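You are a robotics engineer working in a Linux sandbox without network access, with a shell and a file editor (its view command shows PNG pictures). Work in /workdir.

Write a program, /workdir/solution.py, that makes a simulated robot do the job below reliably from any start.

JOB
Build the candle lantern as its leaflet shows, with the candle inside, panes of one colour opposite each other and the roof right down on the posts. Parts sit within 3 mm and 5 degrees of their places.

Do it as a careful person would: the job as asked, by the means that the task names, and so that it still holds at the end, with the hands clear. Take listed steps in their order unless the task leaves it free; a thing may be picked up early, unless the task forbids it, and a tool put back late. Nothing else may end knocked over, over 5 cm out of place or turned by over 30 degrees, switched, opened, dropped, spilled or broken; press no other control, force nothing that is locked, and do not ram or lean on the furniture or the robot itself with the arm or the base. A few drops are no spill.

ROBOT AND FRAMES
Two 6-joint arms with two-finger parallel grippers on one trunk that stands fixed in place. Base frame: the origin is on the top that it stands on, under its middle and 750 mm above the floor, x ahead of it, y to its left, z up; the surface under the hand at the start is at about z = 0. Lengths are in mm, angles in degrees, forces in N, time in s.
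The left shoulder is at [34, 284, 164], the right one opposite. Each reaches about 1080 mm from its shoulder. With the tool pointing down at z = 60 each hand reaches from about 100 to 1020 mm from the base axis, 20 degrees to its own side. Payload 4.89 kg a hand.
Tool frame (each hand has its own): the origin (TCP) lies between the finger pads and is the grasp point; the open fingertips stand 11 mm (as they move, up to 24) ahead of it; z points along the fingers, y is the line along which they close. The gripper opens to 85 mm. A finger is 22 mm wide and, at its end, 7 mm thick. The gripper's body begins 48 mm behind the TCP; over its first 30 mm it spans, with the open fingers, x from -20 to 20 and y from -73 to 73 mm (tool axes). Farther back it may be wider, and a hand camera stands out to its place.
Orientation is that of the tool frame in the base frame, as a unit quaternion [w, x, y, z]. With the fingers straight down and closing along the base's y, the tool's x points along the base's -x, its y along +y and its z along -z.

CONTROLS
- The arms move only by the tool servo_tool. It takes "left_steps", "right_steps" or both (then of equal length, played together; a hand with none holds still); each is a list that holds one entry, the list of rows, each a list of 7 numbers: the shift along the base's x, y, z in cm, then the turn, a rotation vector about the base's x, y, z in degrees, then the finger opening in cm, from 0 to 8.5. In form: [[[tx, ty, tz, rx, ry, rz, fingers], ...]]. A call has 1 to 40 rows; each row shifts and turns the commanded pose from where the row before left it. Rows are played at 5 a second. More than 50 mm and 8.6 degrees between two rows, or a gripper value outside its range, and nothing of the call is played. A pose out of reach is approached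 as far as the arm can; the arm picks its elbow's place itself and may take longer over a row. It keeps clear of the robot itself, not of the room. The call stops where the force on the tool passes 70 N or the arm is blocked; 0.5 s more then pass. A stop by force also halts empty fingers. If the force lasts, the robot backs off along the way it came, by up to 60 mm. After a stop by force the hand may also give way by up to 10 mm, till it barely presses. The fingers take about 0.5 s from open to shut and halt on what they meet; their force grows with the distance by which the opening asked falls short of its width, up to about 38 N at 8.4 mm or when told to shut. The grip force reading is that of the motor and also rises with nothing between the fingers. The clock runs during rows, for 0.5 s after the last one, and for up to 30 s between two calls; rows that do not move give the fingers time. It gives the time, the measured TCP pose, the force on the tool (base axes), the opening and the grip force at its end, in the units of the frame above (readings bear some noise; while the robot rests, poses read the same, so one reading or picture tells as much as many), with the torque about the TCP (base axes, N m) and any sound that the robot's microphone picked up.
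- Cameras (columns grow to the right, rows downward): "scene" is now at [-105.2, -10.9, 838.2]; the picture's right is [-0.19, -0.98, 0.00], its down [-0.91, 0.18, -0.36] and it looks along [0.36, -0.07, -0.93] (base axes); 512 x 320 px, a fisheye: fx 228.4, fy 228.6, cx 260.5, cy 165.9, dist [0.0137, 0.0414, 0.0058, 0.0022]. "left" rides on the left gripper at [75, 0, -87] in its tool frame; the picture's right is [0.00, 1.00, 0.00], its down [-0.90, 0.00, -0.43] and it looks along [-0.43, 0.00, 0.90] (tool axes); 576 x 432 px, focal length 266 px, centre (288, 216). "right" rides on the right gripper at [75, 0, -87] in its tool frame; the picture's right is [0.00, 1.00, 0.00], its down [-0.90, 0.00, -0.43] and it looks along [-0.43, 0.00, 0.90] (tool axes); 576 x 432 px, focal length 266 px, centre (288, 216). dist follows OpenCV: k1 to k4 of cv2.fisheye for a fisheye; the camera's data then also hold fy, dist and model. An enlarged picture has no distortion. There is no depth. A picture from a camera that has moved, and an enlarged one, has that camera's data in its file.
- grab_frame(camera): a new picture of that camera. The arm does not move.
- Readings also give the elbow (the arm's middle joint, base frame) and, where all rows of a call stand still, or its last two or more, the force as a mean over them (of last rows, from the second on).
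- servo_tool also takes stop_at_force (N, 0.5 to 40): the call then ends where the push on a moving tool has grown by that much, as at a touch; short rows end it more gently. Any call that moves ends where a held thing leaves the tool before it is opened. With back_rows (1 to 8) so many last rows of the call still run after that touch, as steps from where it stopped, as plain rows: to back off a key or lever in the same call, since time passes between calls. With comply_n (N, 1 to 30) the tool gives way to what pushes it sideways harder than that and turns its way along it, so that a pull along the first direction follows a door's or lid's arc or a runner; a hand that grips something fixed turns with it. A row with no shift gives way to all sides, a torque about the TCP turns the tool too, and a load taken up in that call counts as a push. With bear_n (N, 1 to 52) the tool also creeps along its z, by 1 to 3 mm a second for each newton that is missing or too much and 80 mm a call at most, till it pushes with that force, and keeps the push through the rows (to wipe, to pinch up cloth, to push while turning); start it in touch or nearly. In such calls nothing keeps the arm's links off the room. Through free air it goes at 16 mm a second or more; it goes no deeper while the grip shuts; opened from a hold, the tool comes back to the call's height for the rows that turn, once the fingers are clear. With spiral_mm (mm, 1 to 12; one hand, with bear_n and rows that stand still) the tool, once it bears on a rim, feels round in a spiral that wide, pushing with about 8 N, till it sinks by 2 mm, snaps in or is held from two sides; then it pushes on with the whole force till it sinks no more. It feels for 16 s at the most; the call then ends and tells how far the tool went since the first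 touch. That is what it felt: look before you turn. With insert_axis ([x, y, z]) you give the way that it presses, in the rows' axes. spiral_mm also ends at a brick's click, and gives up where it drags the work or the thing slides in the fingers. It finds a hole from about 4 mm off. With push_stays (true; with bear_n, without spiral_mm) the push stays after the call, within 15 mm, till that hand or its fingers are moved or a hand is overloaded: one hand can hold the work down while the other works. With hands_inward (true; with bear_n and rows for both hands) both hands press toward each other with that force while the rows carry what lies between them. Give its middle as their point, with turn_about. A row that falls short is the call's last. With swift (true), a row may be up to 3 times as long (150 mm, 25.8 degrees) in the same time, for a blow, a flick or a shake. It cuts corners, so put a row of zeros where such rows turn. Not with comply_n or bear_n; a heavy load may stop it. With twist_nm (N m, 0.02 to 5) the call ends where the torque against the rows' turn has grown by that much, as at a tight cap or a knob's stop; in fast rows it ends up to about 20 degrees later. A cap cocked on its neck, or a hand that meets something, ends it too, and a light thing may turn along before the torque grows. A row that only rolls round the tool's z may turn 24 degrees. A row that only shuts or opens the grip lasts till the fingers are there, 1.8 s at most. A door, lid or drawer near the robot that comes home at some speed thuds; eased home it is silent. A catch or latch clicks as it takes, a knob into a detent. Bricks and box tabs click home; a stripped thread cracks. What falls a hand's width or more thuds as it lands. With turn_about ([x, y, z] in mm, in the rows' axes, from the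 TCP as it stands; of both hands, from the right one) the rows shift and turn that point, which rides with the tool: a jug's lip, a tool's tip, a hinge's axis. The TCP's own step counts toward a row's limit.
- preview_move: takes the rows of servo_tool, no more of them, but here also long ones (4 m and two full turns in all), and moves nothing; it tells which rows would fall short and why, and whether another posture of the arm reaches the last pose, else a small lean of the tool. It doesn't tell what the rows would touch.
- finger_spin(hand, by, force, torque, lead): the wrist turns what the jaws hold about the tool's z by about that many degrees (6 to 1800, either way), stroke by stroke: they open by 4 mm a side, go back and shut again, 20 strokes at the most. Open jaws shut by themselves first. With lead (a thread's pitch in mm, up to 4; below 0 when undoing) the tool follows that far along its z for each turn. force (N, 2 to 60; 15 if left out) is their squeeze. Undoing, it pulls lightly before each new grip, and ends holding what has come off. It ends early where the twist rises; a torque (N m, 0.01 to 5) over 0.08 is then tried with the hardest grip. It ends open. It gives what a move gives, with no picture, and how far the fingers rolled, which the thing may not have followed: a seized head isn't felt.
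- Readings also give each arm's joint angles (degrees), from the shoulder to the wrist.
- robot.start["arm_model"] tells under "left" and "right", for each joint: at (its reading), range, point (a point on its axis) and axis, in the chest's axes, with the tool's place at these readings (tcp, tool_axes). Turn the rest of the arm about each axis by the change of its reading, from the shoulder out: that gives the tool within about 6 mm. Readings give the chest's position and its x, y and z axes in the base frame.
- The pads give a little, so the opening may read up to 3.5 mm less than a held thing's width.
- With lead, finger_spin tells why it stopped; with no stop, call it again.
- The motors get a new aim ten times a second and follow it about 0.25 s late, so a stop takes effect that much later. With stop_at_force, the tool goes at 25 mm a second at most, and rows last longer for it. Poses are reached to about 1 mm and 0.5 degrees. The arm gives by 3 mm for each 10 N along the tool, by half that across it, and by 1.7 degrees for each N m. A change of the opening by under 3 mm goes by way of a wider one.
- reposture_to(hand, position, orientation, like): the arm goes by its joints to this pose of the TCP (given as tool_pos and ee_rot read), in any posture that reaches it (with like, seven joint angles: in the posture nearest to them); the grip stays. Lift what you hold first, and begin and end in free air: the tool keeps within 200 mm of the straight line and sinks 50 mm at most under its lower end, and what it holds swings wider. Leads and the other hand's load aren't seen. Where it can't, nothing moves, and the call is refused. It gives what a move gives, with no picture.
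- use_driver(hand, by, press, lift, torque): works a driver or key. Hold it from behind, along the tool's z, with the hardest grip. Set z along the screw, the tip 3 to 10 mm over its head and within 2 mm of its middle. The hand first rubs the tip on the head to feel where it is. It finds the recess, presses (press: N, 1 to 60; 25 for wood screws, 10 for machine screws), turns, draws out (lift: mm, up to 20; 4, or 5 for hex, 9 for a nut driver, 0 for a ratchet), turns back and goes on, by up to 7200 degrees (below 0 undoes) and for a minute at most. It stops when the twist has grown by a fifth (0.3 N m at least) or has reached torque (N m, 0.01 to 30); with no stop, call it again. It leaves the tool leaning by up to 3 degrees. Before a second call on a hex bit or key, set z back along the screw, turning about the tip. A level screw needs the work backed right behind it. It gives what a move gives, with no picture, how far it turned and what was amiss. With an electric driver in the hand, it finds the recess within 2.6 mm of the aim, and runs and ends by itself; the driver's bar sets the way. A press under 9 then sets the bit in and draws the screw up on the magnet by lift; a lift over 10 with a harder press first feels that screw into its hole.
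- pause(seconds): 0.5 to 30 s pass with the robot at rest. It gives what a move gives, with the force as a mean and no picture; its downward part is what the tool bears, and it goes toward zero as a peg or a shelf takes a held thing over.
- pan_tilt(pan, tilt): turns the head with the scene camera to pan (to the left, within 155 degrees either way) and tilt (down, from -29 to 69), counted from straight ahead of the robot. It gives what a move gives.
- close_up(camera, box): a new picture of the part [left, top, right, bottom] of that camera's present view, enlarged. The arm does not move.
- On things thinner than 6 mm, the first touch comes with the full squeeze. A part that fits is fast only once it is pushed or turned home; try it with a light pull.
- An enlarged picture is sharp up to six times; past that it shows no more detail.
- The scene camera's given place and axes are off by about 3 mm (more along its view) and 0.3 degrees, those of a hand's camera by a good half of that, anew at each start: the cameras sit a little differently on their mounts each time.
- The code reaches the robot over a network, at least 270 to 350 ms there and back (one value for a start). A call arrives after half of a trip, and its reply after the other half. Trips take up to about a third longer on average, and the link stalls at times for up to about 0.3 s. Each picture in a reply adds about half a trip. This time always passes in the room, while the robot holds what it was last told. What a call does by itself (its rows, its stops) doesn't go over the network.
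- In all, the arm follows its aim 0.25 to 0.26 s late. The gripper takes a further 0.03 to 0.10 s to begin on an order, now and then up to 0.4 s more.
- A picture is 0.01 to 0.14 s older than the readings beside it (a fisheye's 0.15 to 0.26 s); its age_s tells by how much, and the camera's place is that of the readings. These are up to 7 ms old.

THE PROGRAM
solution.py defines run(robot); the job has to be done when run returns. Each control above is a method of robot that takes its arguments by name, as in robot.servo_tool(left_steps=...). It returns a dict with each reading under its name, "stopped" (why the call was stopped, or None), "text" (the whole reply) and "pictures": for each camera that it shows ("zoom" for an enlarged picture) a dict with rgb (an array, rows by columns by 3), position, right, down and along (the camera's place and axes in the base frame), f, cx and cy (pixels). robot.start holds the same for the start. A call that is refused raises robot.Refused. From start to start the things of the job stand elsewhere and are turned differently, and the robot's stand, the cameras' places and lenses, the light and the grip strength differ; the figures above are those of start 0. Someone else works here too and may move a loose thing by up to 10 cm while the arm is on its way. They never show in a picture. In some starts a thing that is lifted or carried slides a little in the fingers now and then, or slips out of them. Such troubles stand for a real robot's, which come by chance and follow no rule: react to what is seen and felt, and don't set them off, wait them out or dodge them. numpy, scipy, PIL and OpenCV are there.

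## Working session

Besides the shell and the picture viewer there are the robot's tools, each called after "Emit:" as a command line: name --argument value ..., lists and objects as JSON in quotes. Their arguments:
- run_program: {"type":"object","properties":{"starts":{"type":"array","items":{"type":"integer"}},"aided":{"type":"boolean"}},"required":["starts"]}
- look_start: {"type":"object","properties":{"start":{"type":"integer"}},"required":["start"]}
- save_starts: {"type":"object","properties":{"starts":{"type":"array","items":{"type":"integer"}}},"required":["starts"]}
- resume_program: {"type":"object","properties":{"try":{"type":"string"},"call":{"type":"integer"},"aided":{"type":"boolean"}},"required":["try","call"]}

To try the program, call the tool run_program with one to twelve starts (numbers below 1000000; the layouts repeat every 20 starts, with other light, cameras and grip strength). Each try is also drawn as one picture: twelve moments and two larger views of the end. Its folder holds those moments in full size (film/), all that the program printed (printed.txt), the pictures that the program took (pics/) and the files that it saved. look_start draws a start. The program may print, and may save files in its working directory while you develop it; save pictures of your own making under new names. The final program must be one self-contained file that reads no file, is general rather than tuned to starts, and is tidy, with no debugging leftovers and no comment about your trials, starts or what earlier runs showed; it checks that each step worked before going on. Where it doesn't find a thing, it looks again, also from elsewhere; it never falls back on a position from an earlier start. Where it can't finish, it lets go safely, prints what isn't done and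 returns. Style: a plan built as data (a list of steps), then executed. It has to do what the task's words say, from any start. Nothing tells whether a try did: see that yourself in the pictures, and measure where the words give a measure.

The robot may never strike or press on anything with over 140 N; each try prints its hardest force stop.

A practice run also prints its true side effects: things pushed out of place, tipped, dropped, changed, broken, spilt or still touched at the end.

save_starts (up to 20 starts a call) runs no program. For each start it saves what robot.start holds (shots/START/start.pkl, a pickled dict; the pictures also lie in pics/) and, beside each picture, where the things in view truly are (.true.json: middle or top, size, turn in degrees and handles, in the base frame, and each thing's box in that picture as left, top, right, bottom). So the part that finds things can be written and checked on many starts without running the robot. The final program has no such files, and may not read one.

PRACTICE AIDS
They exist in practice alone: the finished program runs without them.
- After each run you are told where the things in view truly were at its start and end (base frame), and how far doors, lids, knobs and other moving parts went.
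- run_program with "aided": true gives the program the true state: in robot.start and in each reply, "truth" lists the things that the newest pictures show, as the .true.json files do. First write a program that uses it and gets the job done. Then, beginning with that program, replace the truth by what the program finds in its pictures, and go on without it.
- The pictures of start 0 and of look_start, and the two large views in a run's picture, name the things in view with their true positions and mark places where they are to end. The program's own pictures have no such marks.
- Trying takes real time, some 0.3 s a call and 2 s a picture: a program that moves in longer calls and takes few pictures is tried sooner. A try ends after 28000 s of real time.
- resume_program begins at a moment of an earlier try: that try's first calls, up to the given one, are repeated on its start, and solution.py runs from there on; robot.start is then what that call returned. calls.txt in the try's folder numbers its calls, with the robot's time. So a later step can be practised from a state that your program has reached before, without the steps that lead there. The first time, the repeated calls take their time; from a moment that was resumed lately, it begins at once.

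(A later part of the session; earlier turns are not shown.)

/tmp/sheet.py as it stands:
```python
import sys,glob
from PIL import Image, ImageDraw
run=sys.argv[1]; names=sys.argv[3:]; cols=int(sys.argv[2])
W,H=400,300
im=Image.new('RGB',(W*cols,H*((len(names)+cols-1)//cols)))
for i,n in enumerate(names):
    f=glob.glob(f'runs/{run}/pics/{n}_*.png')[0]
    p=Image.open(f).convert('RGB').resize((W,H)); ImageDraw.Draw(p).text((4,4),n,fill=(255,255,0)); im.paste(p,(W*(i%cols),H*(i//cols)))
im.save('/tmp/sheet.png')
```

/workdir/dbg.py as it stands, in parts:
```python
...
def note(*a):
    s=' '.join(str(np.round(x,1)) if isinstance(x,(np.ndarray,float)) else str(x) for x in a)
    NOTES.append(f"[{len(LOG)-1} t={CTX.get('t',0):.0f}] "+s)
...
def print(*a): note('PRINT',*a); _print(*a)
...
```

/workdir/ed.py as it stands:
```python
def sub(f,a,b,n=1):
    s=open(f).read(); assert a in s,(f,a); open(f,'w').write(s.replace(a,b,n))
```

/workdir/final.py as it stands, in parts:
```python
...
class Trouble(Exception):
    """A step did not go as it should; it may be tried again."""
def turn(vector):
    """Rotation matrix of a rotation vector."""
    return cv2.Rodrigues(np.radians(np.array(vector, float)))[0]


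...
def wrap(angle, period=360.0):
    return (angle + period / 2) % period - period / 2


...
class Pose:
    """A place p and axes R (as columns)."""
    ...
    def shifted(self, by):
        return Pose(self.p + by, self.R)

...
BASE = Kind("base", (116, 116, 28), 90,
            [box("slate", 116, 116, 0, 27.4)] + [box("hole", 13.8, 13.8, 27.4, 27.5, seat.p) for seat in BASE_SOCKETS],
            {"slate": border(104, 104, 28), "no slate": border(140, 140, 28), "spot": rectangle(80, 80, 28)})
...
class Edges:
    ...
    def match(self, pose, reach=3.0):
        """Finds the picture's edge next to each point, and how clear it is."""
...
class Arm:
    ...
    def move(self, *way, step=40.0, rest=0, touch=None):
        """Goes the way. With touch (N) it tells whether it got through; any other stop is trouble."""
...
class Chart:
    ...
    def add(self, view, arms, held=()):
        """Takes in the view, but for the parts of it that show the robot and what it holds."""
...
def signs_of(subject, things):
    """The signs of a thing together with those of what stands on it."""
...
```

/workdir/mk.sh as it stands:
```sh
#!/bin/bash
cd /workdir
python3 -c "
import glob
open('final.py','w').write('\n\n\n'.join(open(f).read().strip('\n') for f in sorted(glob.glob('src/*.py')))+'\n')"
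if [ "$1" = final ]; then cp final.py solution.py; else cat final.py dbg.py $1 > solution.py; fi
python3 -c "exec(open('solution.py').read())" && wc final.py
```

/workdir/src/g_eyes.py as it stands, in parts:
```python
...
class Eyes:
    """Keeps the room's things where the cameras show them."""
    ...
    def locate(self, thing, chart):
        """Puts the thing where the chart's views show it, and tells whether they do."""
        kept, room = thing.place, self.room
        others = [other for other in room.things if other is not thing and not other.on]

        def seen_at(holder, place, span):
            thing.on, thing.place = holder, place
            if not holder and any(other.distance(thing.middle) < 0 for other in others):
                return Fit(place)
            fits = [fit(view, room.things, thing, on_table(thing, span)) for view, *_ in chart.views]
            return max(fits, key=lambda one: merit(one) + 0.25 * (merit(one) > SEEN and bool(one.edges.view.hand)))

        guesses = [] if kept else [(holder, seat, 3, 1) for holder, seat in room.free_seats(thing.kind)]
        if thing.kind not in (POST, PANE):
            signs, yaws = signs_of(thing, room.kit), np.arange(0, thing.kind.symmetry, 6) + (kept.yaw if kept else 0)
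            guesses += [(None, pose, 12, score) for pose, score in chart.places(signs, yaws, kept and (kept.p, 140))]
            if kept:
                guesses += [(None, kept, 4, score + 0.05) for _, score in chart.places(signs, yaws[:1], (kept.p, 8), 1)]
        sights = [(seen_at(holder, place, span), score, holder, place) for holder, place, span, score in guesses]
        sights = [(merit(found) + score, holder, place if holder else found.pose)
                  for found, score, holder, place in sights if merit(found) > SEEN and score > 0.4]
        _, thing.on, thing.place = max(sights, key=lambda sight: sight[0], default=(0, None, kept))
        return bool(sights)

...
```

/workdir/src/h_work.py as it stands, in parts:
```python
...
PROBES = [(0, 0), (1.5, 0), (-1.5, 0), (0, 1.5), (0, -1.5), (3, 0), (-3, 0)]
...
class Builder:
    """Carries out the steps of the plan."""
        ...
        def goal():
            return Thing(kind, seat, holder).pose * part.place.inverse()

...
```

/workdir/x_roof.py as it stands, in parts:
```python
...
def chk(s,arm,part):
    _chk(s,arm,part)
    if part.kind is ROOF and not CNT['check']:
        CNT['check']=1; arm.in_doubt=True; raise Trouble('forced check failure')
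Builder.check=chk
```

```bash
cd /workdir; for r in 030_start1008 033_start1023 024_start143 026_start143 024_start136 025_start176; do echo == $r; cat runs/$r/printed.txt | cut -c1-110; done; grep -H "slide" runs/0{18,19,2,3}*/notes.txt | python3 -c "
import sys,re
last={}
for l in sys.stdin:
    m=re.match(r'runs/(\S+)/notes.txt:\[(\d+) t=(\d+)\]\s+(slideL?) (\w+) lean (\S+) true \[([^\]]*)\] tilt (\S+)',l)
    if not m: continue
    v=[float(x) for x in m[7].split()]
    if abs(v[2])>3.5 and '024_start136' not in l: print(m[1],m[3],m[4],m[5],v,'tilt',m[8],l.split('used')[1].strip())
"
```

```text
== 030_start1008
blue pane 2 between the posts: the right arm stopped short: stopped in row 5 (right hand): the held thing left
blue pane 2 between the posts: cannot find the pane
blue pane 2 between the posts: cannot find the pane
blue pane 2 between the posts: cannot find the pane
blue pane 2 between the posts: cannot find the pane
blue pane 2 between the posts: cannot find the pane
Giving up, as it failed 6 times. Not done: blue pane 2 between the posts; roof down on the posts
== 033_start1023
roof down on the posts: the left arm stopped short: stopped in row 6 (left hand): the held thing left the tool
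The lantern is built.
== 024_start143
blue pane 2 between the posts: the pane slid in the fingers
blue pane 2 between the posts: the left arm stopped short: out of reach
blue pane 2 between the posts: the left arm stopped short: out of reach
blue pane 2 between the posts: the left arm stopped short: out of reach
blue pane 2 between the posts: the left arm stopped short: out of reach
blue pane 2 between the posts: the left arm stopped short: out of reach
Giving up, as it failed 6 times. Not done: blue pane 2 between the posts; roof down on the posts
Clearing the left hand: the left arm stopped short: out of reach
Clearing the left hand: the left arm stopped short: out of reach
== 026_start143
amber pane 1 between the posts: the pane slid in the fingers
amber pane 1 between the posts: the left arm stopped short: out of reach
amber pane 1 between the posts: the left arm stopped short: out of reach
amber pane 1 between the posts: the left arm stopped short: out of reach
amber pane 1 between the posts: the left arm stopped short: out of reach
amber pane 1 between the posts: the left arm stopped short: out of reach
Giving up, as it failed 6 times. Not done: amber pane 1 between the posts; amber pane 2 between the posts; blu
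Clearing the left hand: the left arm stopped short: out of reach
Clearing the left hand: the left arm stopped short: out of reach
== 024_start136
candle into the round recess: no clear way for the right arm
roof down on the posts: the roof has moved
roof down on the posts: no clear way for the right arm
roof down on the posts: no clear way for the right arm
roof down on the posts: no clear way for the right arm
roof down on the posts: no clear way for the right arm
roof down on the posts: no clear way for the right arm
Giving up, as it failed 6 times. Not done: roof down on the posts
Clearing the right hand: no clear way for the right arm
== 025_start176
amber pane 1 between the posts: no arm had room for it
amber pane 1 between the posts: the pane does not go into its seat
amber pane 1 between the posts: the pane does not go into its seat
amber pane 1 between the posts: the pane does not go into its seat
amber pane 1 between the posts: the pane does not go into its seat
amber pane 1 between the posts: the fingers missed the pane
Giving up, as it failed 6 times. Not done: amber pane 1 between the posts; amber pane 2 between the posts; blu
018_start100 673 slide pane [1.6, 0.4, 15.7] tilt 1 17.4 w 2.6
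018_start103 671 slide pane [-4.0, 0.3, 5.8] tilt 0 0.0 w 2.9
018_start103 678 slide pane [-4.1, -0.2, 5.8] tilt 0 0.0 w 2.9
018_start103 692 slide pane [-5.7, 0.4, 4.6] tilt 3 0.0 w 2.9
018_start103 704 slide pane [-5.5, -0.6, 5.4] tilt 3 0.0 w 2.9
018_start103 718 slide pane [-5.4, -0.1, 4.7] tilt 3 0.0 w 2.9
018_start103 733 slide pane [-5.3, -0.3, 5.1] tilt 3 0.0 w 2.9
018_start103 749 slide pane [-5.2, -0.4, 4.8] tilt 3 0.0 w 2.9
018_start103 764 slide pane [-5.9, 0.1, 5.3] tilt 4 0.0 w 2.9
018_start103 776 slide pane [-6.0, 0.1, 4.4] tilt 3 0.0 w 2.9
018_start103 782 slide pane [-5.8, -0.0, 5.6] tilt 4 0.0 w 2.9
018_start103 844 slide pane [-6.0, 0.4, 6.3] tilt 0 0.0 w 2.9
018_start103 851 slide pane [-5.4, -0.3, 5.6] tilt 0 0.0 w 2.9
018_start103 867 slide pane [-6.2, 0.5, 4.8] tilt 2 0.0 w 2.9
018_start103 882 slide pane [-6.5, 0.2, 5.1] tilt 2 0.0 w 2.9
018_start103 896 slide pane [-6.6, -0.1, 5.5] tilt 2 0.0 w 2.9
018_start103 909 slide pane [-6.3, -0.4, 5.4] tilt 2 0.0 w 2.9
018_start103 916 slide pane [-6.2, -0.2, 5.6] tilt 2 0.0 w 2.9
019_start110 99 slide candle [-0.0, 0.4, 20.5] tilt 0 17.1 w 39.7
019_start110 461 slide pane [0.5, -0.2, 17.2] tilt 1 18.1 w 3.1
019_start110 580 slide pane [-0.2, 0.4, 23.2] tilt 0 19.6 w 2.8
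019_start117 105 slide candle [0.0, -0.2, 5.0] tilt 1 4.4 w 40.0
023_start101 526 slideL pane [0.8, -0.3, 16.3] tilt 0 0.0 w 3.2
023_start101 534 slide pane [0.9, -0.2, 26.2] tilt 0 27.4 w 3.2
023_start101 599 slide pane [0.0, -0.2, 4.7] tilt 0 5.9 w 2.4
023_start110 85 slideL candle [-0.2, -0.4, 24.7] tilt 0 21.7 w 39.4
023_start110 143 slide candle [0.4, -0.1, 3.9] tilt 0 1.6 w 39.0
023_start110 153 slide candle [0.5, 0.2, 7.8] tilt 0 5.9 w 39.0
023_start110 504 slide pane [-0.1, -0.6, 5.5] tilt 0 6.2 w 2.9
023_start111 269 slideL post [0.5, -0.2, 23.0] tilt 0 0.0 w 18.2
023_start111 275 slide post [1.1, 0.1, 22.3] tilt 0 22.2 w 18.2
023_start112 145 slideL post [0.7, 0.3, 23.9] tilt 0 24.8 w 18.1
023_start118 406 slide pane [0.6, 0.2, 6.3] tilt 0 7.0 w 2.7
023_start123 467 slideL pane [0.1, 0.8, 24.2] tilt 1 0.0 w 2.9
023_start123 475 slide pane [0.2, -0.0, 24.0] tilt 0 26.4 w 2.9
023_start123 588 slide pane [0.5, 0.3, 3.6] tilt 0 5.4 w 2.8
023_start127 575 slide pane [-0.2, 0.6, 5.7] tilt 0 5.7 w 3.0
024_start124 602 slide pane [-0.5, -0.2, -29.2] tilt 0 28.8 w 2.8
024_start133 209 slideL post [-0.6, -0.1, 4.7] tilt 0 3.2 w 18.0
024_start133 467 slide pane [-0.6, -0.4, 5.5] tilt 0 5.6 w 2.7
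024_start133 517 slideL pane [-1.0, 0.4, 24.5] tilt 0 24.3 w 2.9
024_start133 567 slideL pane [-2.1, -0.2, 18.8] tilt 0 18.5 w 2.6
024_start133 622 slide pane [-1.9, -0.4, 4.0] tilt 0 3.7 w 3.0
024_start142 413 slide pane [-0.1, 0.0, 5.8] tilt 0 2.0 w 2.9
024_start142 420 slide pane [-0.4, -0.1, 4.2] tilt 0 0.7 w 2.9
024_start143 594 slideL pane [-0.3, 0.1, 23.7] tilt 0 24.6 w 2.7
025_start121 722 slide roof [1.0, -0.7, 6.1] tilt 0 7.8 w 26.1
025_start141 541 slide pane [-0.7, 0.3, -21.9] tilt 0 21.7 w 2.9
025_start151 531 slideL pane [-0.2, 0.0, 17.8] tilt 0 17.3 w 2.7
025_start176 1113 slide pane [5.5, -0.1, -4.3] tilt 2 4.0 w 2.9
025_start176 1338 slide pane [3.1, 0.3, -3.9] tilt 4 2.4 w 2.9
025_start176 1374 slide pane [8.1, 0.4, -8.8] tilt 43 0.0 w 2.9
025_start176 1391 slide pane [8.9, 0.5, -9.3] tilt 45 3.1 w 2.9
025_start176 1411 slide pane [12.1, 0.4, -11.4] tilt 53 0.0 w 2.9
025_start176 1429 slide pane [11.6, 0.3, -12.5] tilt 56 0.0 w 2.9
025_start176 1449 slide pane [11.9, 0.2, -13.0] tilt 57 0.0 w 2.9
025_start176 1469 slide pane [11.9, -0.3, -13.5] tilt 58 0.0 w 2.9
025_start176 1479 slide pane [12.2, -0.3, -13.2] tilt 58 24.8 w 2.9
026_start143 116 slide candle [-0.2, 0.3, 5.1] tilt 0 6.2 w 39.1
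026_start143 334 slideL post [-0.9, -0.5, 7.0] tilt 0 4.9 w 17.9
026_start143 396 slideL pane [0.7, -0.1, 24.4] tilt 0 25.8 w 2.9
026_start190 408 slide pane [-0.1, 0.2, 3.9] tilt 1 3.8 w 3.0
026_start190 540 slide pane [-0.2, -0.1, 4.9] tilt 0 5.3 w 2.8
029_start143 544 slide pane [-0.1, -0.2, 5.9] tilt 0 5.7 w 2.8
029_start200 488 slide pane [0.2, -0.2, 5.4] tilt 1 5.4 w 2.8
029_start200 612 slideL pane [0.7, -0.3, 18.1] tilt 0 18.8 w 2.7
029_start201 548 slideL pane [0.7, 0.6, 24.1] tilt 0 24.6 w 3.1
029_start201 605 slide pane [0.7, 0.2, 6.8] tilt 0 6.2 w 2.8
029_start201 658 slideL pane [0.3, 0.4, 17.8] tilt 0 17.3 w 2.8
029_start202 453 slide pane [0.2, -0.8, 4.3] tilt 0 4.5 w 2.8
029_start206 542 slide pane [-0.6, 0.6, 7.5] tilt 0 6.8 w 3.0
029_start206 606 slide pane [-0.1, -0.2, 6.6] tilt 0 6.7 w 2.9
029_start212 167 slide post [0.3, 0.2, 4.4] tilt 0 4.0 w 18.3
035_start219 851 slide roof [0.5, 0.2, -3.6] tilt 0 0.3 w 26.0
035_start224 674 slide roof [0.2, 0.6, 6.8] tilt 1 5.9 w 25.9
035_start224 820 slide roof [0.1, 0.5, 6.0] tilt 0 6.0 w 25.7
036_start224 113 slide candle [-0.7, 0.1, 3.6] tilt 0 2.6 w 39.3
036_start224 404 slide pane [0.2, -0.4, 6.4] tilt 0 6.0 w 2.7
036_start224 696 slide roof [1.3, 0.3, 4.3] tilt 0 2.7 w 25.9
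```

```bash
cd /workdir; sed -n 372,392p runs/030_start1008/calls.txt | tr '\n' '|'; ls runs/030_start1008/pics | grep png | tail -n 75 | head -22 | tr '\n' ' '; echo; grep -h "TAKE pane" runs/029_*/notes.txt runs/036_*/notes.txt | awk '{print $(NF)}' | sort | uniq -c; grep -h "TAKE" runs/029_*/notes.txt runs/036_*/notes.txt | sed 's/\[ */[/g' | awk '{print $4,$(NF-3)}' | sort | uniq -c
```

```text
372 624.2 s servo_tool|373 625.7 s servo_tool|374 627.1 s servo_tool|375 627.7 s close_up|376 630.7 s servo_tool|377 632.4 s servo_tool|378 633.8 s servo_tool|379 634.2 s close_up|380 636.3 s servo_tool|381 638.1 s servo_tool|382 638.5 s close_up|383 639.4 s preview_move|384 641.6 s servo_tool|385 642.0 s preview_move|386 643.0 s servo_tool|387 643.4 s preview_move|388 645.2 s servo_tool|389 646.6 s pan_tilt|390 647.0 s preview_move|391 649.3 s servo_tool|392 649.7 s preview_move|343_zoom.png 349_zoom.png 354_zoom.png 368_zoom.png 373_zoom.png 378_zoom.png 382_zoom.png 386_zoom.png 391_zoom.png 396_zoom.png 410_zoom.png 415_zoom.png 420_zoom.png 425_zoom.png 428_zoom.png 440_left.png 441_right.png 442_zoom.png 448_left.png 449_right.png 450_zoom.png 453_left.png 
     65 84.0
     12 candle -0.
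      2 candle 32.
      1 candle 8.
     61 pane -0.
      2 pane -8.
      2 pane 8.
     60 post -0.
     19 roof -0.
      2 roof 16.
```

```bash
cd /workdir; python3 /tmp/sheet.py 030_start1008 3 382 415 420 425 428 441; for n in 382 420 425 428; do cat runs/030_start1008/pics/${n}_zoom.json; echo; done
```

```text
{"position": [208.6, -242.8, 179.7], "right": [0.8912, 0.4537, -0.0005], "down": [0.4093, -0.8034, 0.4323], "along": [0.1958, -0.3855, -0.9017], "f": 411.5, "cx": 227.6, "cy": 164.1, "age_s": 0.034}
{"position": [252.1, -222.0, 224.7], "right": [0.8915, 0.4529, 0.0038], "down": [0.4084, -0.8074, 0.4258], "along": [0.196, -0.3781, -0.9048], "f": 503.5, "cx": 357.2, "cy": 227.4, "age_s": 0.036}
{"position": [251.2, -221.2, 179.0], "right": [0.8915, 0.453, -0.0002], "down": [0.4084, -0.8036, 0.4329], "along": [0.196, -0.386, -0.9014], "f": 410.4, "cx": 356.7, "cy": 164.3, "age_s": 0.043}
{"position": [250.2, -220.9, 205.1], "right": [0.8916, 0.4527, -0.0002], "down": [0.4081, -0.8036, 0.4333], "along": [0.196, -0.3863, -0.9012], "f": 466.7, "cx": 296.8, "cy": 142.2, "age_s": 0.023}
```

View /tmp/sheet.png

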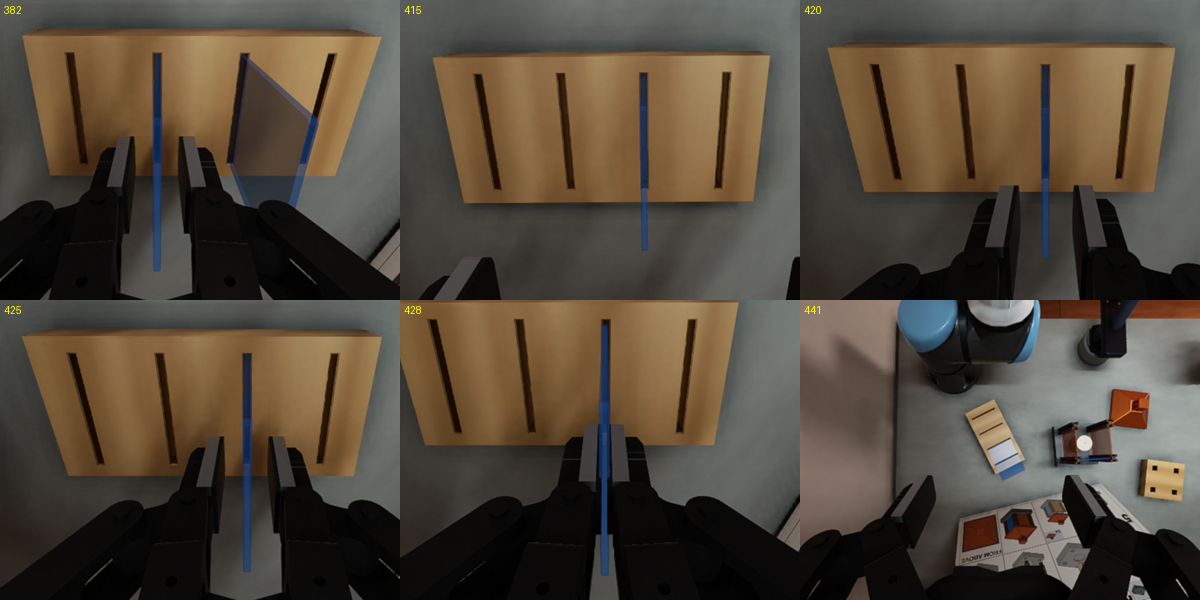

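```bash
cd /workdir; cat > x_all.py <<'E'
# test: forced jams, failed checks and a lost base for candle, post and pane
SEEN_EV=set()
def once(key):
    if key in SEEN_EV: return False
    SEEN_EV.add(key); return True
_ins=Builder.insert; FORCE=[False]
def ins(arm,part,goal,depth):
    if FORCE[0]:
        arm.move(goal.shifted((depth+4)*Z),step=3,touch=6); return depth
    return _ins(arm,part,goal,depth)
Builder.insert=staticmethod(ins)
_put=Builder.put
def put(s,arm,part,holder,seat):
    global PROBES
    keep=PROBES; step=CTX['step']
    if holder is s.base and step.startswith(('candle','post 2','amber pane 2')) and once('jam'+step): PROBES=PROBES[:1]; FORCE[0]=True
    if holder is s.base and step.startswith(('post 4','blue pane 2')) and once('lost'+step):
        s.base.place=s.base.place.shifted([25,20,0])
    try: _put(s,arm,part,holder,seat)
    finally: PROBES=keep; FORCE[0]=False
Builder.put=put
_chk=Builder.check
def chk(s,arm,part):
    _chk(s,arm,part); step=CTX['step']
    if step.startswith(('candle','post 3','blue pane 1')) and once('check'+step): raise Trouble('forced check failure')
Builder.check=chk
E
./mk.sh x_all.py
```

```text
 1388  8517 69375 final.py
```

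Emit:
run_program --starts '[222,227,236,241]' --aided true

```text
start 222: the program ran to its end; ended at 1384 s after 861 calls; force stops 0; side effects: none; picture: runs/037_start222/film.png
truly, at the start (base frame, mm): lantern base middle [387.0, -57.0, 14.0], turned 111.0 degrees; lantern post middle [402.0, 104.0, 69.0], turned -80.0 degrees; lantern post middle [392.0, 163.0, 69.0], turned -80.0 degrees; lantern post middle [333.0, 153.0, 69.0], turned -80.0 degrees; lantern post middle [343.0, 94.0, 69.0], turned -80.0 degrees; lantern pane middle [310.0, -305.0, 56.0], turned -116.0 degrees; lantern pane middle [354.0, -326.0, 56.0], turned -116.0 degrees; lantern pane middle [440.0, -367.0, 56.0], turned -116.0 degrees; lantern pane middle [397.0, -346.0, 56.0], turned -116.0 degrees; lantern candle middle [200.0, -170.0, 28.0], turned 65.0 degrees; lantern roof middle [174.0, 33.0, 32.0], turned 38.0 degrees; lantern leaflet middle [610.0, -52.0, 133.0], turned -88.0 degrees; wick rod middle [419.0, 316.0, 71.0], turned 90.0 degrees; post block middle [367.0, 129.0, 14.0], turned -80.0 degrees; pane block middle [375.0, -336.0, 13.0], turned -116.0 degrees; rod block middle [390.0, 345.0, 20.0], turned -90.0 degrees
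truly, at the end (base frame, mm): lantern base middle [387.0, -57.0, 14.0], turned 111.0 degrees; lantern post middle [439.0, -80.0, 69.0], turned -69.0 degrees; lantern post middle [410.0, -5.0, 69.0], turned -69.0 degrees; lantern post middle [335.0, -33.0, 69.0], turned -69.0 degrees; lantern post middle [364.0, -108.0, 69.0], turned -69.0 degrees; lantern pane middle [401.0, -94.0, 76.0], turned -159.0 degrees; lantern pane middle [350.0, -71.0, 76.0], turned 111.0 degrees; lantern pane middle [372.0, -19.0, 76.0], turned -159.0 degrees; lantern candle middle [388.0, -56.0, 51.0], turned 60.0 degrees; lantern roof middle [388.0, -56.0, 152.0], turned 21.0 degrees; wick rod middle [419.0, 316.0, 71.0], turned 90.0 degrees; wick rod middle [417.0, 372.0, 71.0], turned 90.0 degrees; wick rod middle [363.0, 318.0, 71.0], turned 90.0 degrees; wick rod middle [361.0, 372.0, 71.0], turned 90.0 degrees; rod block middle [390.0, 345.0, 20.0], turned -90.0 degrees; pane block middle [375.0, -336.0, 13.0], turned -116.0 degrees
candle into the round recess: the candle does not go into its seat
candle into the round recess: forced check failure
post 2 into a corner socket: the post does not go into its seat
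post 3 into a corner socket: forced check failure
post 4 into a corner socket: the base is not where it was
amber pane 2 between the posts: the pane does not go into its seat
blue pane 1 between the posts: forced check failure
blue pane 2 between the posts: the base is not where it was
The lantern is built.

start 227: the program ran to its end; ended at 1424 s after 910 calls; force stops 0; side effects: none; picture: runs/037_start227/film.png
truly, at the start (base frame, mm): lantern base middle [284.0, -32.0, 14.0], turned 49.0 degrees; lantern post middle [413.0, 101.0, 69.0], turned -112.0 degrees; lantern post middle [436.0, 156.0, 69.0], turned -112.0 degrees; lantern post middle [380.0, 179.0, 69.0], turned -112.0 degrees; lantern post middle [358.0, 123.0, 69.0], turned -112.0 degrees; lantern pane middle [288.0, -209.0, 56.0], turned -125.0 degrees; lantern pane middle [328.0, -237.0, 56.0], turned -125.0 degrees; lantern pane middle [407.0, -292.0, 56.0], turned -125.0 degrees; lantern pane middle [367.0, -264.0, 56.0], turned -125.0 degrees; lantern candle middle [160.0, -69.0, 28.0], turned -28.0 degrees; lantern roof middle [143.0, 151.0, 32.0], turned -58.0 degrees; lantern leaflet middle [585.0, -56.0, 133.0], turned -92.0 degrees; post block middle [397.0, 140.0, 14.0], turned -112.0 degrees; pane block middle [348.0, -251.0, 13.0], turned -125.0 degrees
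truly, at the end (base frame, mm): lantern base middle [284.0, -31.0, 14.0], turned 49.0 degrees; lantern post middle [288.0, -88.0, 69.0], turned -130.0 degrees; lantern post middle [340.0, -27.0, 69.0], turned -130.0 degrees; lantern post middle [279.0, 25.0, 69.0], turned -131.0 degrees; lantern post middle [227.0, -36.0, 69.0], turned -131.0 degrees; lantern pane middle [314.0, -57.0, 76.0], turned -130.0 degrees; lantern pane middle [310.0, -2.0, 76.0], turned 140.0 degrees; lantern pane middle [253.0, -5.0, 76.0], turned -130.0 degrees; lantern pane middle [258.0, -62.0, 76.0], turned 140.0 degrees; lantern candle middle [283.0, -31.0, 51.0], turned -33.0 degrees; lantern roof middle [284.0, -30.0, 152.0], turned -130.0 degrees; wick rod middle [369.0, 416.0, 71.0], turned 90.0 degrees; wick rod middle [313.0, 418.0, 71.0], turned 90.0 degrees; wick rod middle [367.0, 472.0, 71.0], turned 90.0 degrees; wick rod middle [311.0, 472.0, 71.0], turned 90.0 degrees; pane block middle [347.0, -251.0, 13.0], turned -125.0 degrees
candle into the round recess: the candle does not go into its seat
candle into the round recess: forced check failure
post 2 into a corner socket: the post does not go into its seat
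post 3 into a corner socket: forced check failure
post 4 into a corner socket: the base is not where it was
amber pane 2 between the posts: the pane does not go into its seat
blue pane 1 between the posts: forced check failure
blue pane 2 between the posts: the base is not where it was
roof down on the posts: the left arm stopped short: stopped in row 6 (left hand): the held thing left the tool; the commanded pose is now the measured one
The lantern is built.

start 236: the program ran to its end; ended at 1327 s after 840 calls; force stops 0; side effects: none; picture: runs/037_start236/film.png
truly, at the start (base frame, mm): lantern base middle [401.0, -282.0, 14.0], turned 144.0 degrees; lantern post middle [451.0, -111.0, 69.0], turned -93.0 degrees; lantern post middle [454.0, -51.0, 69.0], turned -93.0 degrees; lantern post middle [394.0, -48.0, 69.0], turned -93.0 degrees; lantern post middle [391.0, -108.0, 69.0], turned -93.0 degrees; lantern pane middle [269.0, -553.0, 56.0], turned -66.0 degrees; lantern pane middle [313.0, -534.0, 56.0], turned -66.0 degrees; lantern pane middle [401.0, -495.0, 56.0], turned -66.0 degrees; lantern pane middle [357.0, -515.0, 56.0], turned -66.0 degrees; lantern candle middle [223.0, -273.0, 28.0], turned 58.0 degrees; lantern roof middle [93.0, -236.0, 32.0], turned 100.0 degrees; wick rod middle [419.0, 116.0, 71.0], turned 90.0 degrees; wick rod middle [363.0, 118.0, 71.0], turned 90.0 degrees; lantern leaflet middle [619.0, -227.0, 133.0], turned -88.0 degrees; post block middle [423.0, -80.0, 14.0], turned -93.0 degrees; wick rod middle [417.0, 172.0, 71.0], turned 90.0 degrees
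truly, at the end (base frame, mm): lantern base middle [401.0, -282.0, 14.0], turned 144.0 degrees; lantern post middle [392.0, -226.0, 69.0], turned -126.0 degrees; lantern post middle [345.0, -291.0, 69.0], turned -126.0 degrees; lantern post middle [457.0, -273.0, 69.0], turned -125.0 degrees; lantern pane middle [424.0, -249.0, 76.0], turned -36.0 degrees; lantern pane middle [368.0, -259.0, 76.0], turned 54.0 degrees; lantern roof middle [401.0, -282.0, 152.0], turned -36.0 degrees; wick rod middle [417.0, 172.0, 71.0], turned 90.0 degrees; wick rod middle [361.0, 172.0, 71.0], turned 90.0 degrees; wick rod middle [419.0, 116.0, 71.0], turned 90.0 degrees; wick rod middle [363.0, 118.0, 71.0], turned 90.0 degrees; lantern leaflet middle [619.0, -227.0, 133.0], turned -88.0 degrees; taper rack leaflet middle [639.0, 370.0, 133.0], turned -90.0 degrees; rack base middle [390.0, 370.0, 59.0], turned -90.0 degrees; rod block middle [390.0, 145.0, 20.0], turned -90.0 degrees; post block middle [423.0, -80.0, 14.0], turned -93.0 degrees
candle into the round recess: the candle does not go into its seat
candle into the round recess: forced check failure
post 2 into a corner socket: the post does not go into its seat
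post 3 into a corner socket: forced check failure
post 4 into a corner socket: the base is not where it was
amber pane 2 between the posts: the pane does not go into its seat
blue pane 1 between the posts: forced check failure
blue pane 2 between the posts: the base is not where it was
The lantern is built.

start 241: the program ran to its end; ended at 2446 s after 1579 calls; force stops 0; side effects: none; picture: runs/037_start241/film.png
truly, at the start (base frame, mm): lantern base middle [224.0, -156.0, 14.0], turned 69.0 degrees; lantern post middle [409.0, 89.0, 69.0], turned -99.0 degrees; lantern post middle [418.0, 148.0, 69.0], turned -99.0 degrees; lantern post middle [359.0, 157.0, 69.0], turned -99.0 degrees; lantern post middle [349.0, 98.0, 69.0], turned -99.0 degrees; lantern pane middle [236.0, -364.0, 56.0], turned -67.0 degrees; lantern pane middle [325.0, -327.0, 56.0], turned -67.0 degrees; lantern pane middle [280.0, -345.0, 56.0], turned -67.0 degrees; lantern candle middle [22.0, -205.0, 28.0], turned -174.0 degrees; lantern roof middle [244.0, 40.0, 32.0], turned -174.0 degrees; lantern leaflet middle [509.0, -206.0, 133.0], turned -81.0 degrees; post block middle [384.0, 123.0, 14.0], turned -99.0 degrees; pane block middle [258.0, -354.0, 13.0], turned -67.0 degrees; wick rod middle [319.0, 316.0, 71.0], turned 90.0 degrees; wick rod middle [263.0, 318.0, 71.0], turned 90.0 degrees; wick rod middle [317.0, 372.0, 71.0], turned 90.0 degrees
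truly, at the end (base frame, mm): lantern base middle [224.0, -156.0, 14.0], turned 69.0 degrees; lantern post middle [172.0, -179.0, 69.0], turned 158.0 degrees; lantern post middle [247.0, -208.0, 69.0], turned -111.0 degrees; lantern post middle [201.0, -104.0, 69.0], turned -111.0 degrees; lantern post middle [276.0, -133.0, 69.0], turned -111.0 degrees; lantern pane middle [187.0, -142.0, 76.0], turned -111.0 degrees; lantern pane middle [239.0, -118.0, 76.0], turned 159.0 degrees; lantern pane middle [262.0, -170.0, 76.0], turned 69.0 degrees; lantern pane middle [315.0, -334.0, 56.0], turned -68.0 degrees; lantern candle middle [223.0, -155.0, 51.0], turned 163.0 degrees; lantern roof middle [244.0, 40.0, 32.0], turned -174.0 degrees; wick rod middle [319.0, 316.0, 71.0], turned 90.0 degrees; lantern leaflet middle [509.0, -206.0, 133.0], turned -81.0 degrees; wick rod middle [317.0, 372.0, 71.0], turned 90.0 degrees; wick rod middle [263.0, 318.0, 71.0], turned 90.0 degrees; wick rod middle [261.0, 372.0, 71.0], turned 90.0 degrees
candle into the round recess: the candle does not go into its seat
candle into the round recess: forced check failure
post 2 into a corner socket: the post does not go into its seat
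post 3 into a corner socket: forced check failure
post 4 into a corner socket: the base is not where it was
amber pane 1 between the posts: no arm had room for it
amber pane 2 between the posts: the pane does not go into its seat
blue pane 1 between the posts: forced check failure
blue pane 2 between the posts: the base is not where it was
blue pane 2 between the posts: the pane does not go into its seat
blue pane 2 between the posts: the pane does not go into its seat
blue pane 2 between the posts: the pane does not go into its seat
blue pane 2 between the posts: the pane does not go into its seat
blue pane 2 between the posts: the pane slid in the fingers
Giving up, as it failed 6 times. Not done: blue pane 2 between the posts; roof down on the posts
```

```bash
cd /workdir; grep -n "" runs/037_start241/notes.txt | awk -F: '$1>0' | grep -n "PRINT" | cut -c1-150 | tail -9; n=$(grep -n "blue pane 1 between the posts: forced" runs/037_start241/notes.txt | cut -d: -f1); sed -n "$n,+75p" runs/037_start241/notes.txt | grep -v REFUSED | cut -c1-200
```

```text
206:206:[118 t=1082] PRINT amber pane 2 between the posts: the pane does not go into its seat
236:236:[139 t=1267] PRINT blue pane 1 between the posts: forced check failure
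257:257:[154 t=1373] PRINT blue pane 2 between the posts: the base is not where it was
293:293:[169 t=1552] PRINT blue pane 2 between the posts: the pane does not go into its seat
332:332:[190 t=1786] PRINT blue pane 2 between the posts: the pane does not go into its seat
377:377:[213 t=2067] PRINT blue pane 2 between the posts: the pane does not go into its seat
425:425:[237 t=2358] PRINT blue pane 2 between the posts: the pane does not go into its seat
433:433:[247 t=2433] PRINT blue pane 2 between the posts: the pane slid in the fingers
434:434:[247 t=2433] PRINT Giving up, as it failed 6 times. Not done: blue pane 2 between the posts; roof down on the posts
[139 t=1267] PRINT blue pane 1 between the posts: forced check failure
[142 t=1279] survey [-644.  736.] [('base', [226.0, -153.0], 69), ('lock', [384.0, 125.0], 81), ('rack', [291.0, -344.0], 113), ('roof', [245.0, 40.0], 6)] ['a', 'b', 'b', 'a']
[142 t=1279] TAKE pane right [ 240.  -115.7] [-21.  -0.   0.] h 84.0
[143 t=1288]  track take base [0.9, 0.88] 371 moved 3.5 err [ 0.2 -0.1  0. ] yaw 0.4 tilt 0
[144 t=1296]  confirm base 0.9 0.3
[145 t=1302]  confirm base 1.0 0.1
[146 t=1306]  slideL pane lean 0 true [-1.  -0.4 -0.3] tilt 0 fit [-0.   0.2] 1.0 used 0.0 w 2.8
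[147 t=1311]  slide pane lean -1 true [-1.   0.2 -0.2] tilt 1 fit [0.  0.4] 0.5 used 0.0 w 2.8
[147 t=1311]  track put base [0.88, 0.89] 205 moved 0.1 err [ 0.2 -0.2  0. ] yaw 0.2 tilt 0
[148 t=1318]  slide pane lean 0 true [-1.2 -0.7 -0.3] tilt 0 fit [0.  0.4] 0.5 used 0.0 w 2.8
[148 t=1318]  track put base [0.86, 0.86] 206 moved 0.3 err [0.1 0.  0. ] yaw 0.3 tilt 0
[148 t=1334]  insert pane [-0.1  0.4  0.1] [-1.4  0.   0.2]
[149 t=1342]  track check base [0.82, 0.82] 337 moved 0.2 err [0.1 0.2 0. ] yaw 0.4 tilt 0
[149 t=1342]  check pane 1.0 [-1.2  0.3  1.6] err [-0.8 -0.4  0. ] yaw 0.4 tilt 0
[149 t=1342] TAKE pane right [ 313.5 -334.5] [-67.  -0.   0.] h 84.0
[150 t=1347]  track take  rack [0.93, 0.94] 500 moved 0.4 err [ 0.2  0.1 -0. ] yaw 0.1 tilt 0
[151 t=1355]  confirm  rack 0.8 0.2
[152 t=1363]  confirm  rack 0.6 0.2
[153 t=1367]  slideL pane lean 0 true [ 0.7 -0.3  0.2] tilt 0 fit [0.  1.4] 1.0 used 0.0 w 2.5
[154 t=1373]  slide pane lean -1 true [ 0.   0.1 -0.2] tilt 0 fit [-0.   1.2] 1.0 used 0.0 w 2.5
[154 t=1373]  track put base [0.14, 0.14] 188 moved 0.0 err [16.4 27.8  0. ] yaw 0.4 tilt 0
[154 t=1373] PRINT blue pane 2 between the posts: the base is not where it was
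[157 t=1384] survey [-644.  736.] [('base', [226.0, -153.0], 159), ('lock', [384.0, 125.0], 81), ('rack', [292.0, -344.0], 113), ('roof', [245.0, 41.0], 6)] ['a', 'b', 'b', 'a']
[158 t=1394]  slide pane lean 0 true [ 0.2  0.1 -0. ] tilt 0 fit [0.  1.2] 1.0 used 0.0 w 2.5
[158 t=1394]  track put base [0.49, 0.72] 178 moved 3.6 err [ 0.2 -0.  -0. ] yaw 0.1 tilt 0
[159 t=1401]  slide pane lean 0 true [ 0.5  0.5 -0. ] tilt 0 fit [-0.   1.4] 1.0 used 0.0 w 2.5
[159 t=1401]  track put base [0.75, 0.73] 204 moved 0.3 err [ 0.3 -0.3 -0. ] yaw -0.1 tilt 0
[159 t=1411]  JAM pane [ 0.2  0.5 96.1] [-0.9  0.6  1.2]
[160 t=1415]  slide pane lean 0 true [ 0.4  0.5 -0.3] tilt 0 fit [ 2.1 -0. ] 0.5 used 2.1 w 2.5
[160 t=1415]  track put base [0.75, 0.75] 205 moved 0.2 err [ 0.2 -0.4 -0. ] yaw -0.1 tilt 0
[160 t=1425]  JAM pane [-0.6 -2.2 99.9] [-0.3 -0.2  0.2]
[161 t=1430]  slide pane lean 0 true [-1.3  0.3  0.3] tilt 0 fit [-0.1  0. ] 0.5 used 0.0 w 2.5
[161 t=1430]  track put base [0.73, 0.72] 205 moved 0.2 err [ 0.3 -0.4 -0. ] yaw -0.1 tilt 0
[161 t=1439]  JAM pane [ 0.5 -0.5 96. ] [0.2 0.4 0.4]
[162 t=1444]  slide pane lean 0 true [-1.   0.1  0.4] tilt 0 fit [-0.1  0. ] 0.5 used 0.0 w 2.5
[162 t=1444]  track put base [0.75, 0.75] 206 moved 0.2 err [ 0.4 -0.3 -0. ] yaw -0.1 tilt 0
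[162 t=1453]  JAM pane [ 1.  -0.6 96.2] [ 0.9 -1.3  0.7]
[163 t=1457]  slide pane lean 0 true [-1.2  0.2  0.6] tilt 0 fit [-0.1  0. ] 0.5 used 0.0 w 2.5
[163 t=1457]  track put base [0.74, 0.72] 209 moved 0.1 err [ 0.4 -0.1 -0. ] yaw 0.0 tilt 0
[163 t=1464]  JAM pane [ 0.2 -1.7 99.9] [-0.3 -0.3  0.1]
[164 t=1469]  slide pane lean -1 true [-1.9  0.3  0.3] tilt 0 fit [-0.1  0. ] 0.5 used 0.0 w 2.5
[164 t=1469]  track put base [0.69, 0.69] 211 moved 0.1 err [ 0.5 -0.1 -0. ] yaw 0.1 tilt 0
[164 t=1479]  JAM pane [-0.3  0.2 99.5] [ 0.   0.5 -0.6]
[165 t=1484]  slide pane lean 0 true [-2.  -0.2  0.3] tilt 0 fit [-0.1  0. ] 0.5 used 0.0 w 2.5
[165 t=1484]  track put base [0.71, 0.7] 210 moved 0.2 err [ 0.4 -0.2 -0. ] yaw 0.0 tilt 0
[165 t=1491]  JAM pane [ 0.2 -0.1 95.9] [ 0.5 -0.4  0.2]
[166 t=1499]  slide pane lean -1 true [-1.6 -0.   4.3] tilt 1 fit [ 0.  -4.7] 0.5 used 0.0 w 2.5
[166 t=1499]  track put  rack [0.99, 0.99] 292 moved 1.1 err [ 0.8 -0.1  0. ] yaw 0.0 tilt 0
[167 t=1509]  slide pane lean 0 true [-1.9  0.2  7.5] tilt 0 fit [ 0.  -1.5] 0.5 used 0.0 w 2.5
[167 t=1509]  track put  rack [0.95, 0.94] 434 moved 0.6 err [0.3 0.1 0. ] yaw 0.0 tilt 0
[167 t=1512]  JAM pane [-0.2 -0.1 24.1] [-0.6  0.7  0.7]
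[168 t=1518]  slide pane lean 0 true [-1.5  0.   1.3] tilt 0 fit [ 2. -0.] 0.5 used 2.0 w 2.5
[168 t=1518]  track put  rack [0.97, 0.97] 415 moved 0.3 err [ 0.4 -0.2  0. ] yaw 0.1 tilt 0
[168 t=1528]  JAM pane [ 0.5 -0.2 19.5] [ 0.3 -0.4  0.1]
[169 t=1533]  slide pane lean 0 true [-3.4 -0.  -0.3] tilt 0 fit [-4.1  0. ] 0.5 used 4.1 w 2.5
[169 t=1533]  track put  rack [0.86, 0.86] 449 moved 0.4 err [0.1 0.1 0. ] yaw -0.0 tilt 0
[169 t=1546]  insert pane [0.3 0.2 0.1] [-0.1 -0.3  1.1]
[169 t=1552] PRINT blue pane 2 between the posts: the pane does not go into its seat
[172 t=1562] survey [-644.  736.] [('base', [225.0, -155.0], 159), ('lock', [384.0, 125.0], 81), ('rack', [291.0, -343.0], 113), ('roof', [245.0, 41.0], 6)] ['a', 'b', 'b', 'a']
[175 t=1590] cal right [ 2.1 -2.7  4.3] [0.8, 0.79, 0.71, 0.81] [ 0.2  0.2 -0. ] yaw 0.0 tilt 0
[175 t=1590] TAKE pane right [ 313.3 -334. ] [-67.  -0.   0.] h 84.0
[176 t=1598]  track take  rack [0.77, 0.77] 500 moved 0.7 err [0.2 0.2 0. ] yaw -0.3 tilt 0
[177 t=1604]  confirm  rack 0.6 0.2
[178 t=1609]  confirm  rack 0.5 0.2
[179 t=1614]  slideL pane lean 0 true [ 1.9  0.2 -0.3] tilt 0 fit [0.  2.3] 0.5 used 2.3 w 3.0
[180 t=1622]  slide pane lean 0 true [ 1.7 -0.5 -2.9] tilt 0 fit [-0.   0.3] 1.0 used 0.3 w 3.0
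[180 t=1622]  track put base [0.7, 0.65] 193 moved 0.4 err [ 0.5  0.2 -0. ] yaw -0.2 tilt 0
[181 t=1626]  slide pane lean 0 true [ 1.7 -0.5 -3.2] tilt 0 fit [ 0.  -0.2] 1.0 used 0.2 w 3.0
[181 t=1626]  track put base [0.7, 0.7] 194 moved 0.1 err [ 0.6  0.2 -0. ] yaw -0.2 tilt 0
[181 t=1636]  JAM pane [ 0.2  0.2 93.4] [ 0.1 -1.4  1.8]
[182 t=1643]  slide pane lean 0 true [ 1.3  0.2 -2.3] tilt 0 fit [0.3 0. ] 1.0 used 0.0 w 3.0
[182 t=1643]  track put base [0.67, 0.66] 193 moved 0.2 err [ 0.6  0.  -0. ] yaw -0.2 tilt 0
[182 t=1652]  JAM pane [ 0.5  0.5 93.4] [-0.1  0.   2.2]
[183 t=1659]  slide pane lean 0 true [ 1.6  0.1 -2.6] tilt 0 fit [-0.3 -0. ] 0.5 used 0.0 w 3.0
[183 t=1659]  track put base [0.66, 0.66] 188 moved 0.3 err [ 0.8  0.2 -0. ] yaw -0.2 tilt 0
[183 t=1667]  JAM pane [ 0.5 -0.3 96.4] [0.4 0.2 0.6]
```

```bash
cd /workdir; cat src/f_chart.py | sed -n 55,122p
```

```text
            for view, shades, clear in self.views:
                lens = np.array([[view.f, 0, view.centre[0]], [0, view.f, view.centre[1]], [0, 0, 1]])
                corner = np.array([TABLE_X[0], TABLE_Y[0], z]) - view.camera.p
                warp = lens @ view.camera.R.T @ np.column_stack([CELL * Y, CELL * X, corner])
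                shade, seen = (cv2.warpPerspective(image, warp, total.shape[::-1], flags=cv2.INTER_LINEAR
                                                   | cv2.WARP_INVERSE_MAP) for image in (shades[tint] * clear, clear))
                total, count = total + shade, count + seen
            self.layers[tint, z] = (total + 0.03) / (count + 0.1), count
        return self.layers[tint, z]

    def places(self, signs, yaws, within=None, count=3):
        """The likeliest poses, with their scores, of something with these signs; within a range of a point."""
        logs = {}
        for name, points in signs.items():
            for z in {round(point[2]) for point in points}:
                shown = self.layer(name.split()[-1], z)[0]
                logs[name, z] = np.log(0.1 + 0.9 * (1 - shown if name.startswith("no ") else shown))
        best, best_yaw = np.zeros((2, len(TABLE_X), len(TABLE_Y)), np.float32)
        for yaw in yaws:
            total = sum(np.roll(logs[name, round(z)], (-round(x / CELL), -round(y / CELL)), (0, 1)) / len(points)
                        for name, points in signs.items() for x, y, z in upright(0, 0, 0, yaw)(points))
            score = np.exp(total / len(signs))
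            best_yaw[score > best], best = yaw, np.maximum(score, best)
        cells = np.dstack(np.meshgrid(TABLE_X, TABLE_Y, indexing="ij"))
        best[(cells[..., 0] < -30) | (cells[..., 0] > 600)] = 0
        if within:
            best[length(cells - within[0][:2]) > within[1]] = 0
        best, found = cv2.GaussianBlur(best, (0, 0), 0.6), []
        for _ in range(count):
            peak = np.unravel_index(best.argmax(), best.shape)
            found.append((upright(*cells[peak], 0, best_yaw[peak]), best[peak]))
            best[length(cells - cells[peak]) < 45] = 0
        return found

    def open_to(self, start, side):
        """How far the table is seen to go on from y = start to that side, up to the crease at a wall."""
        bright, count = self.layer("bright", 0)
        band = (TABLE_X > 100) & (TABLE_X < 400)
        level = np.ma.median(np.ma.array(bright, mask=count < 0.5)[band], axis=0).filled(np.nan)
        crease = np.minimum(np.roll(level, 6), np.roll(level, -6)) - level
        ends = TABLE_Y[~(crease < 0.3) & ((TABLE_Y - start) * side > 0)]
        return min(ends, key=abs, default=start)

    def warmth(self, pane):
        """The middling warmth of a pane's colour, over all views of its face."""
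        points = pane.pose([(x, 0, z) for x in (-24, -8, 8, 24) for z in (30, 45, 60, 75, 88)])
        values = []
        for view, shades, clear in self.views:
            pixels = view.project(points)
            u, v = pixels[view.shows(pixels)].round().astype(int).T
            face = abs(unit(pane.middle - view.camera.p) @ pane.pose.R[:, 1])
            values += list(shades["warm"][v, u][clear[v, u] > 0]) * int(face * 10)
        return np.median(values) if values else np.nan


def signs_of(subject, things):
    """The signs of a thing together with those of what stands on it."""
    riders, signs = [thing for thing in things if thing.on is subject], {}
    for name, points in subject.kind.signs.items():
        for point in points:
            if all(length((rider.place.p - point)[:2]) > 8 for rider in riders):
                signs.setdefault(name, []).append(point)
    for rider in riders:
        for name, points in rider.kind.signs.items():
            signs.setdefault(name, []).extend(rider.place(points))
    return signs
```

```bash
cd /workdir; cat > /tmp/e.py <<'E'
from ed import sub
sub('src/g_eyes.py','''            signs, yaws = signs_of(thing, room.kit), np.arange(0, thing.kind.symmetry, 6) + (kept.yaw if kept else 0)
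''','''            # Of the turns that look alike, only the one nearest to its last keeps a holder's seats told apart.
            signs, symmetry = signs_of(thing, room.kit), thing.kind.symmetry
            yaws = wrap(np.arange(0, symmetry, 6), symmetry) + (kept.yaw if kept else 0)
''')
E
PYTHONPATH=. python3 /tmp/e.py
cat > x_lost.py <<'E'
# test: the belief about a holder is wrong by up to 10 cm and 20 degrees, as if it had been moved
SEEN_EV=set(); RNG=np.random.default_rng(5)
def once(key):
    if key in SEEN_EV: return False
    SEEN_EV.add(key); return True
def spoil(thing):
    a=RNG.uniform(0,360); d=RNG.uniform(20,70); y=RNG.uniform(-20,20)
    thing.place=Pose(thing.place.p+turn(Z*a)@X*d,thing.place.R@turn(Z*y)); note('SPOIL',thing.kind.name,d,a,y)
_tr=Eyes.track
def tr(s,view,thing):
    step=CTX['step']
    if CTX['tag']=='put' and thing.kind is BASE and step.startswith(('candle','post 2','amber pane 2','blue pane 2')) and once('b'+step): spoil(thing)
    if CTX['tag']=='take' and step.startswith(('post 1','post 3','amber pane 1','blue pane 1')) and once('h'+step): spoil(thing)
    _tr(s,view,thing)
Eyes.track=tr
E
./mk.sh x_lost.py
```

```text
 1390  8541 69535 final.py
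```

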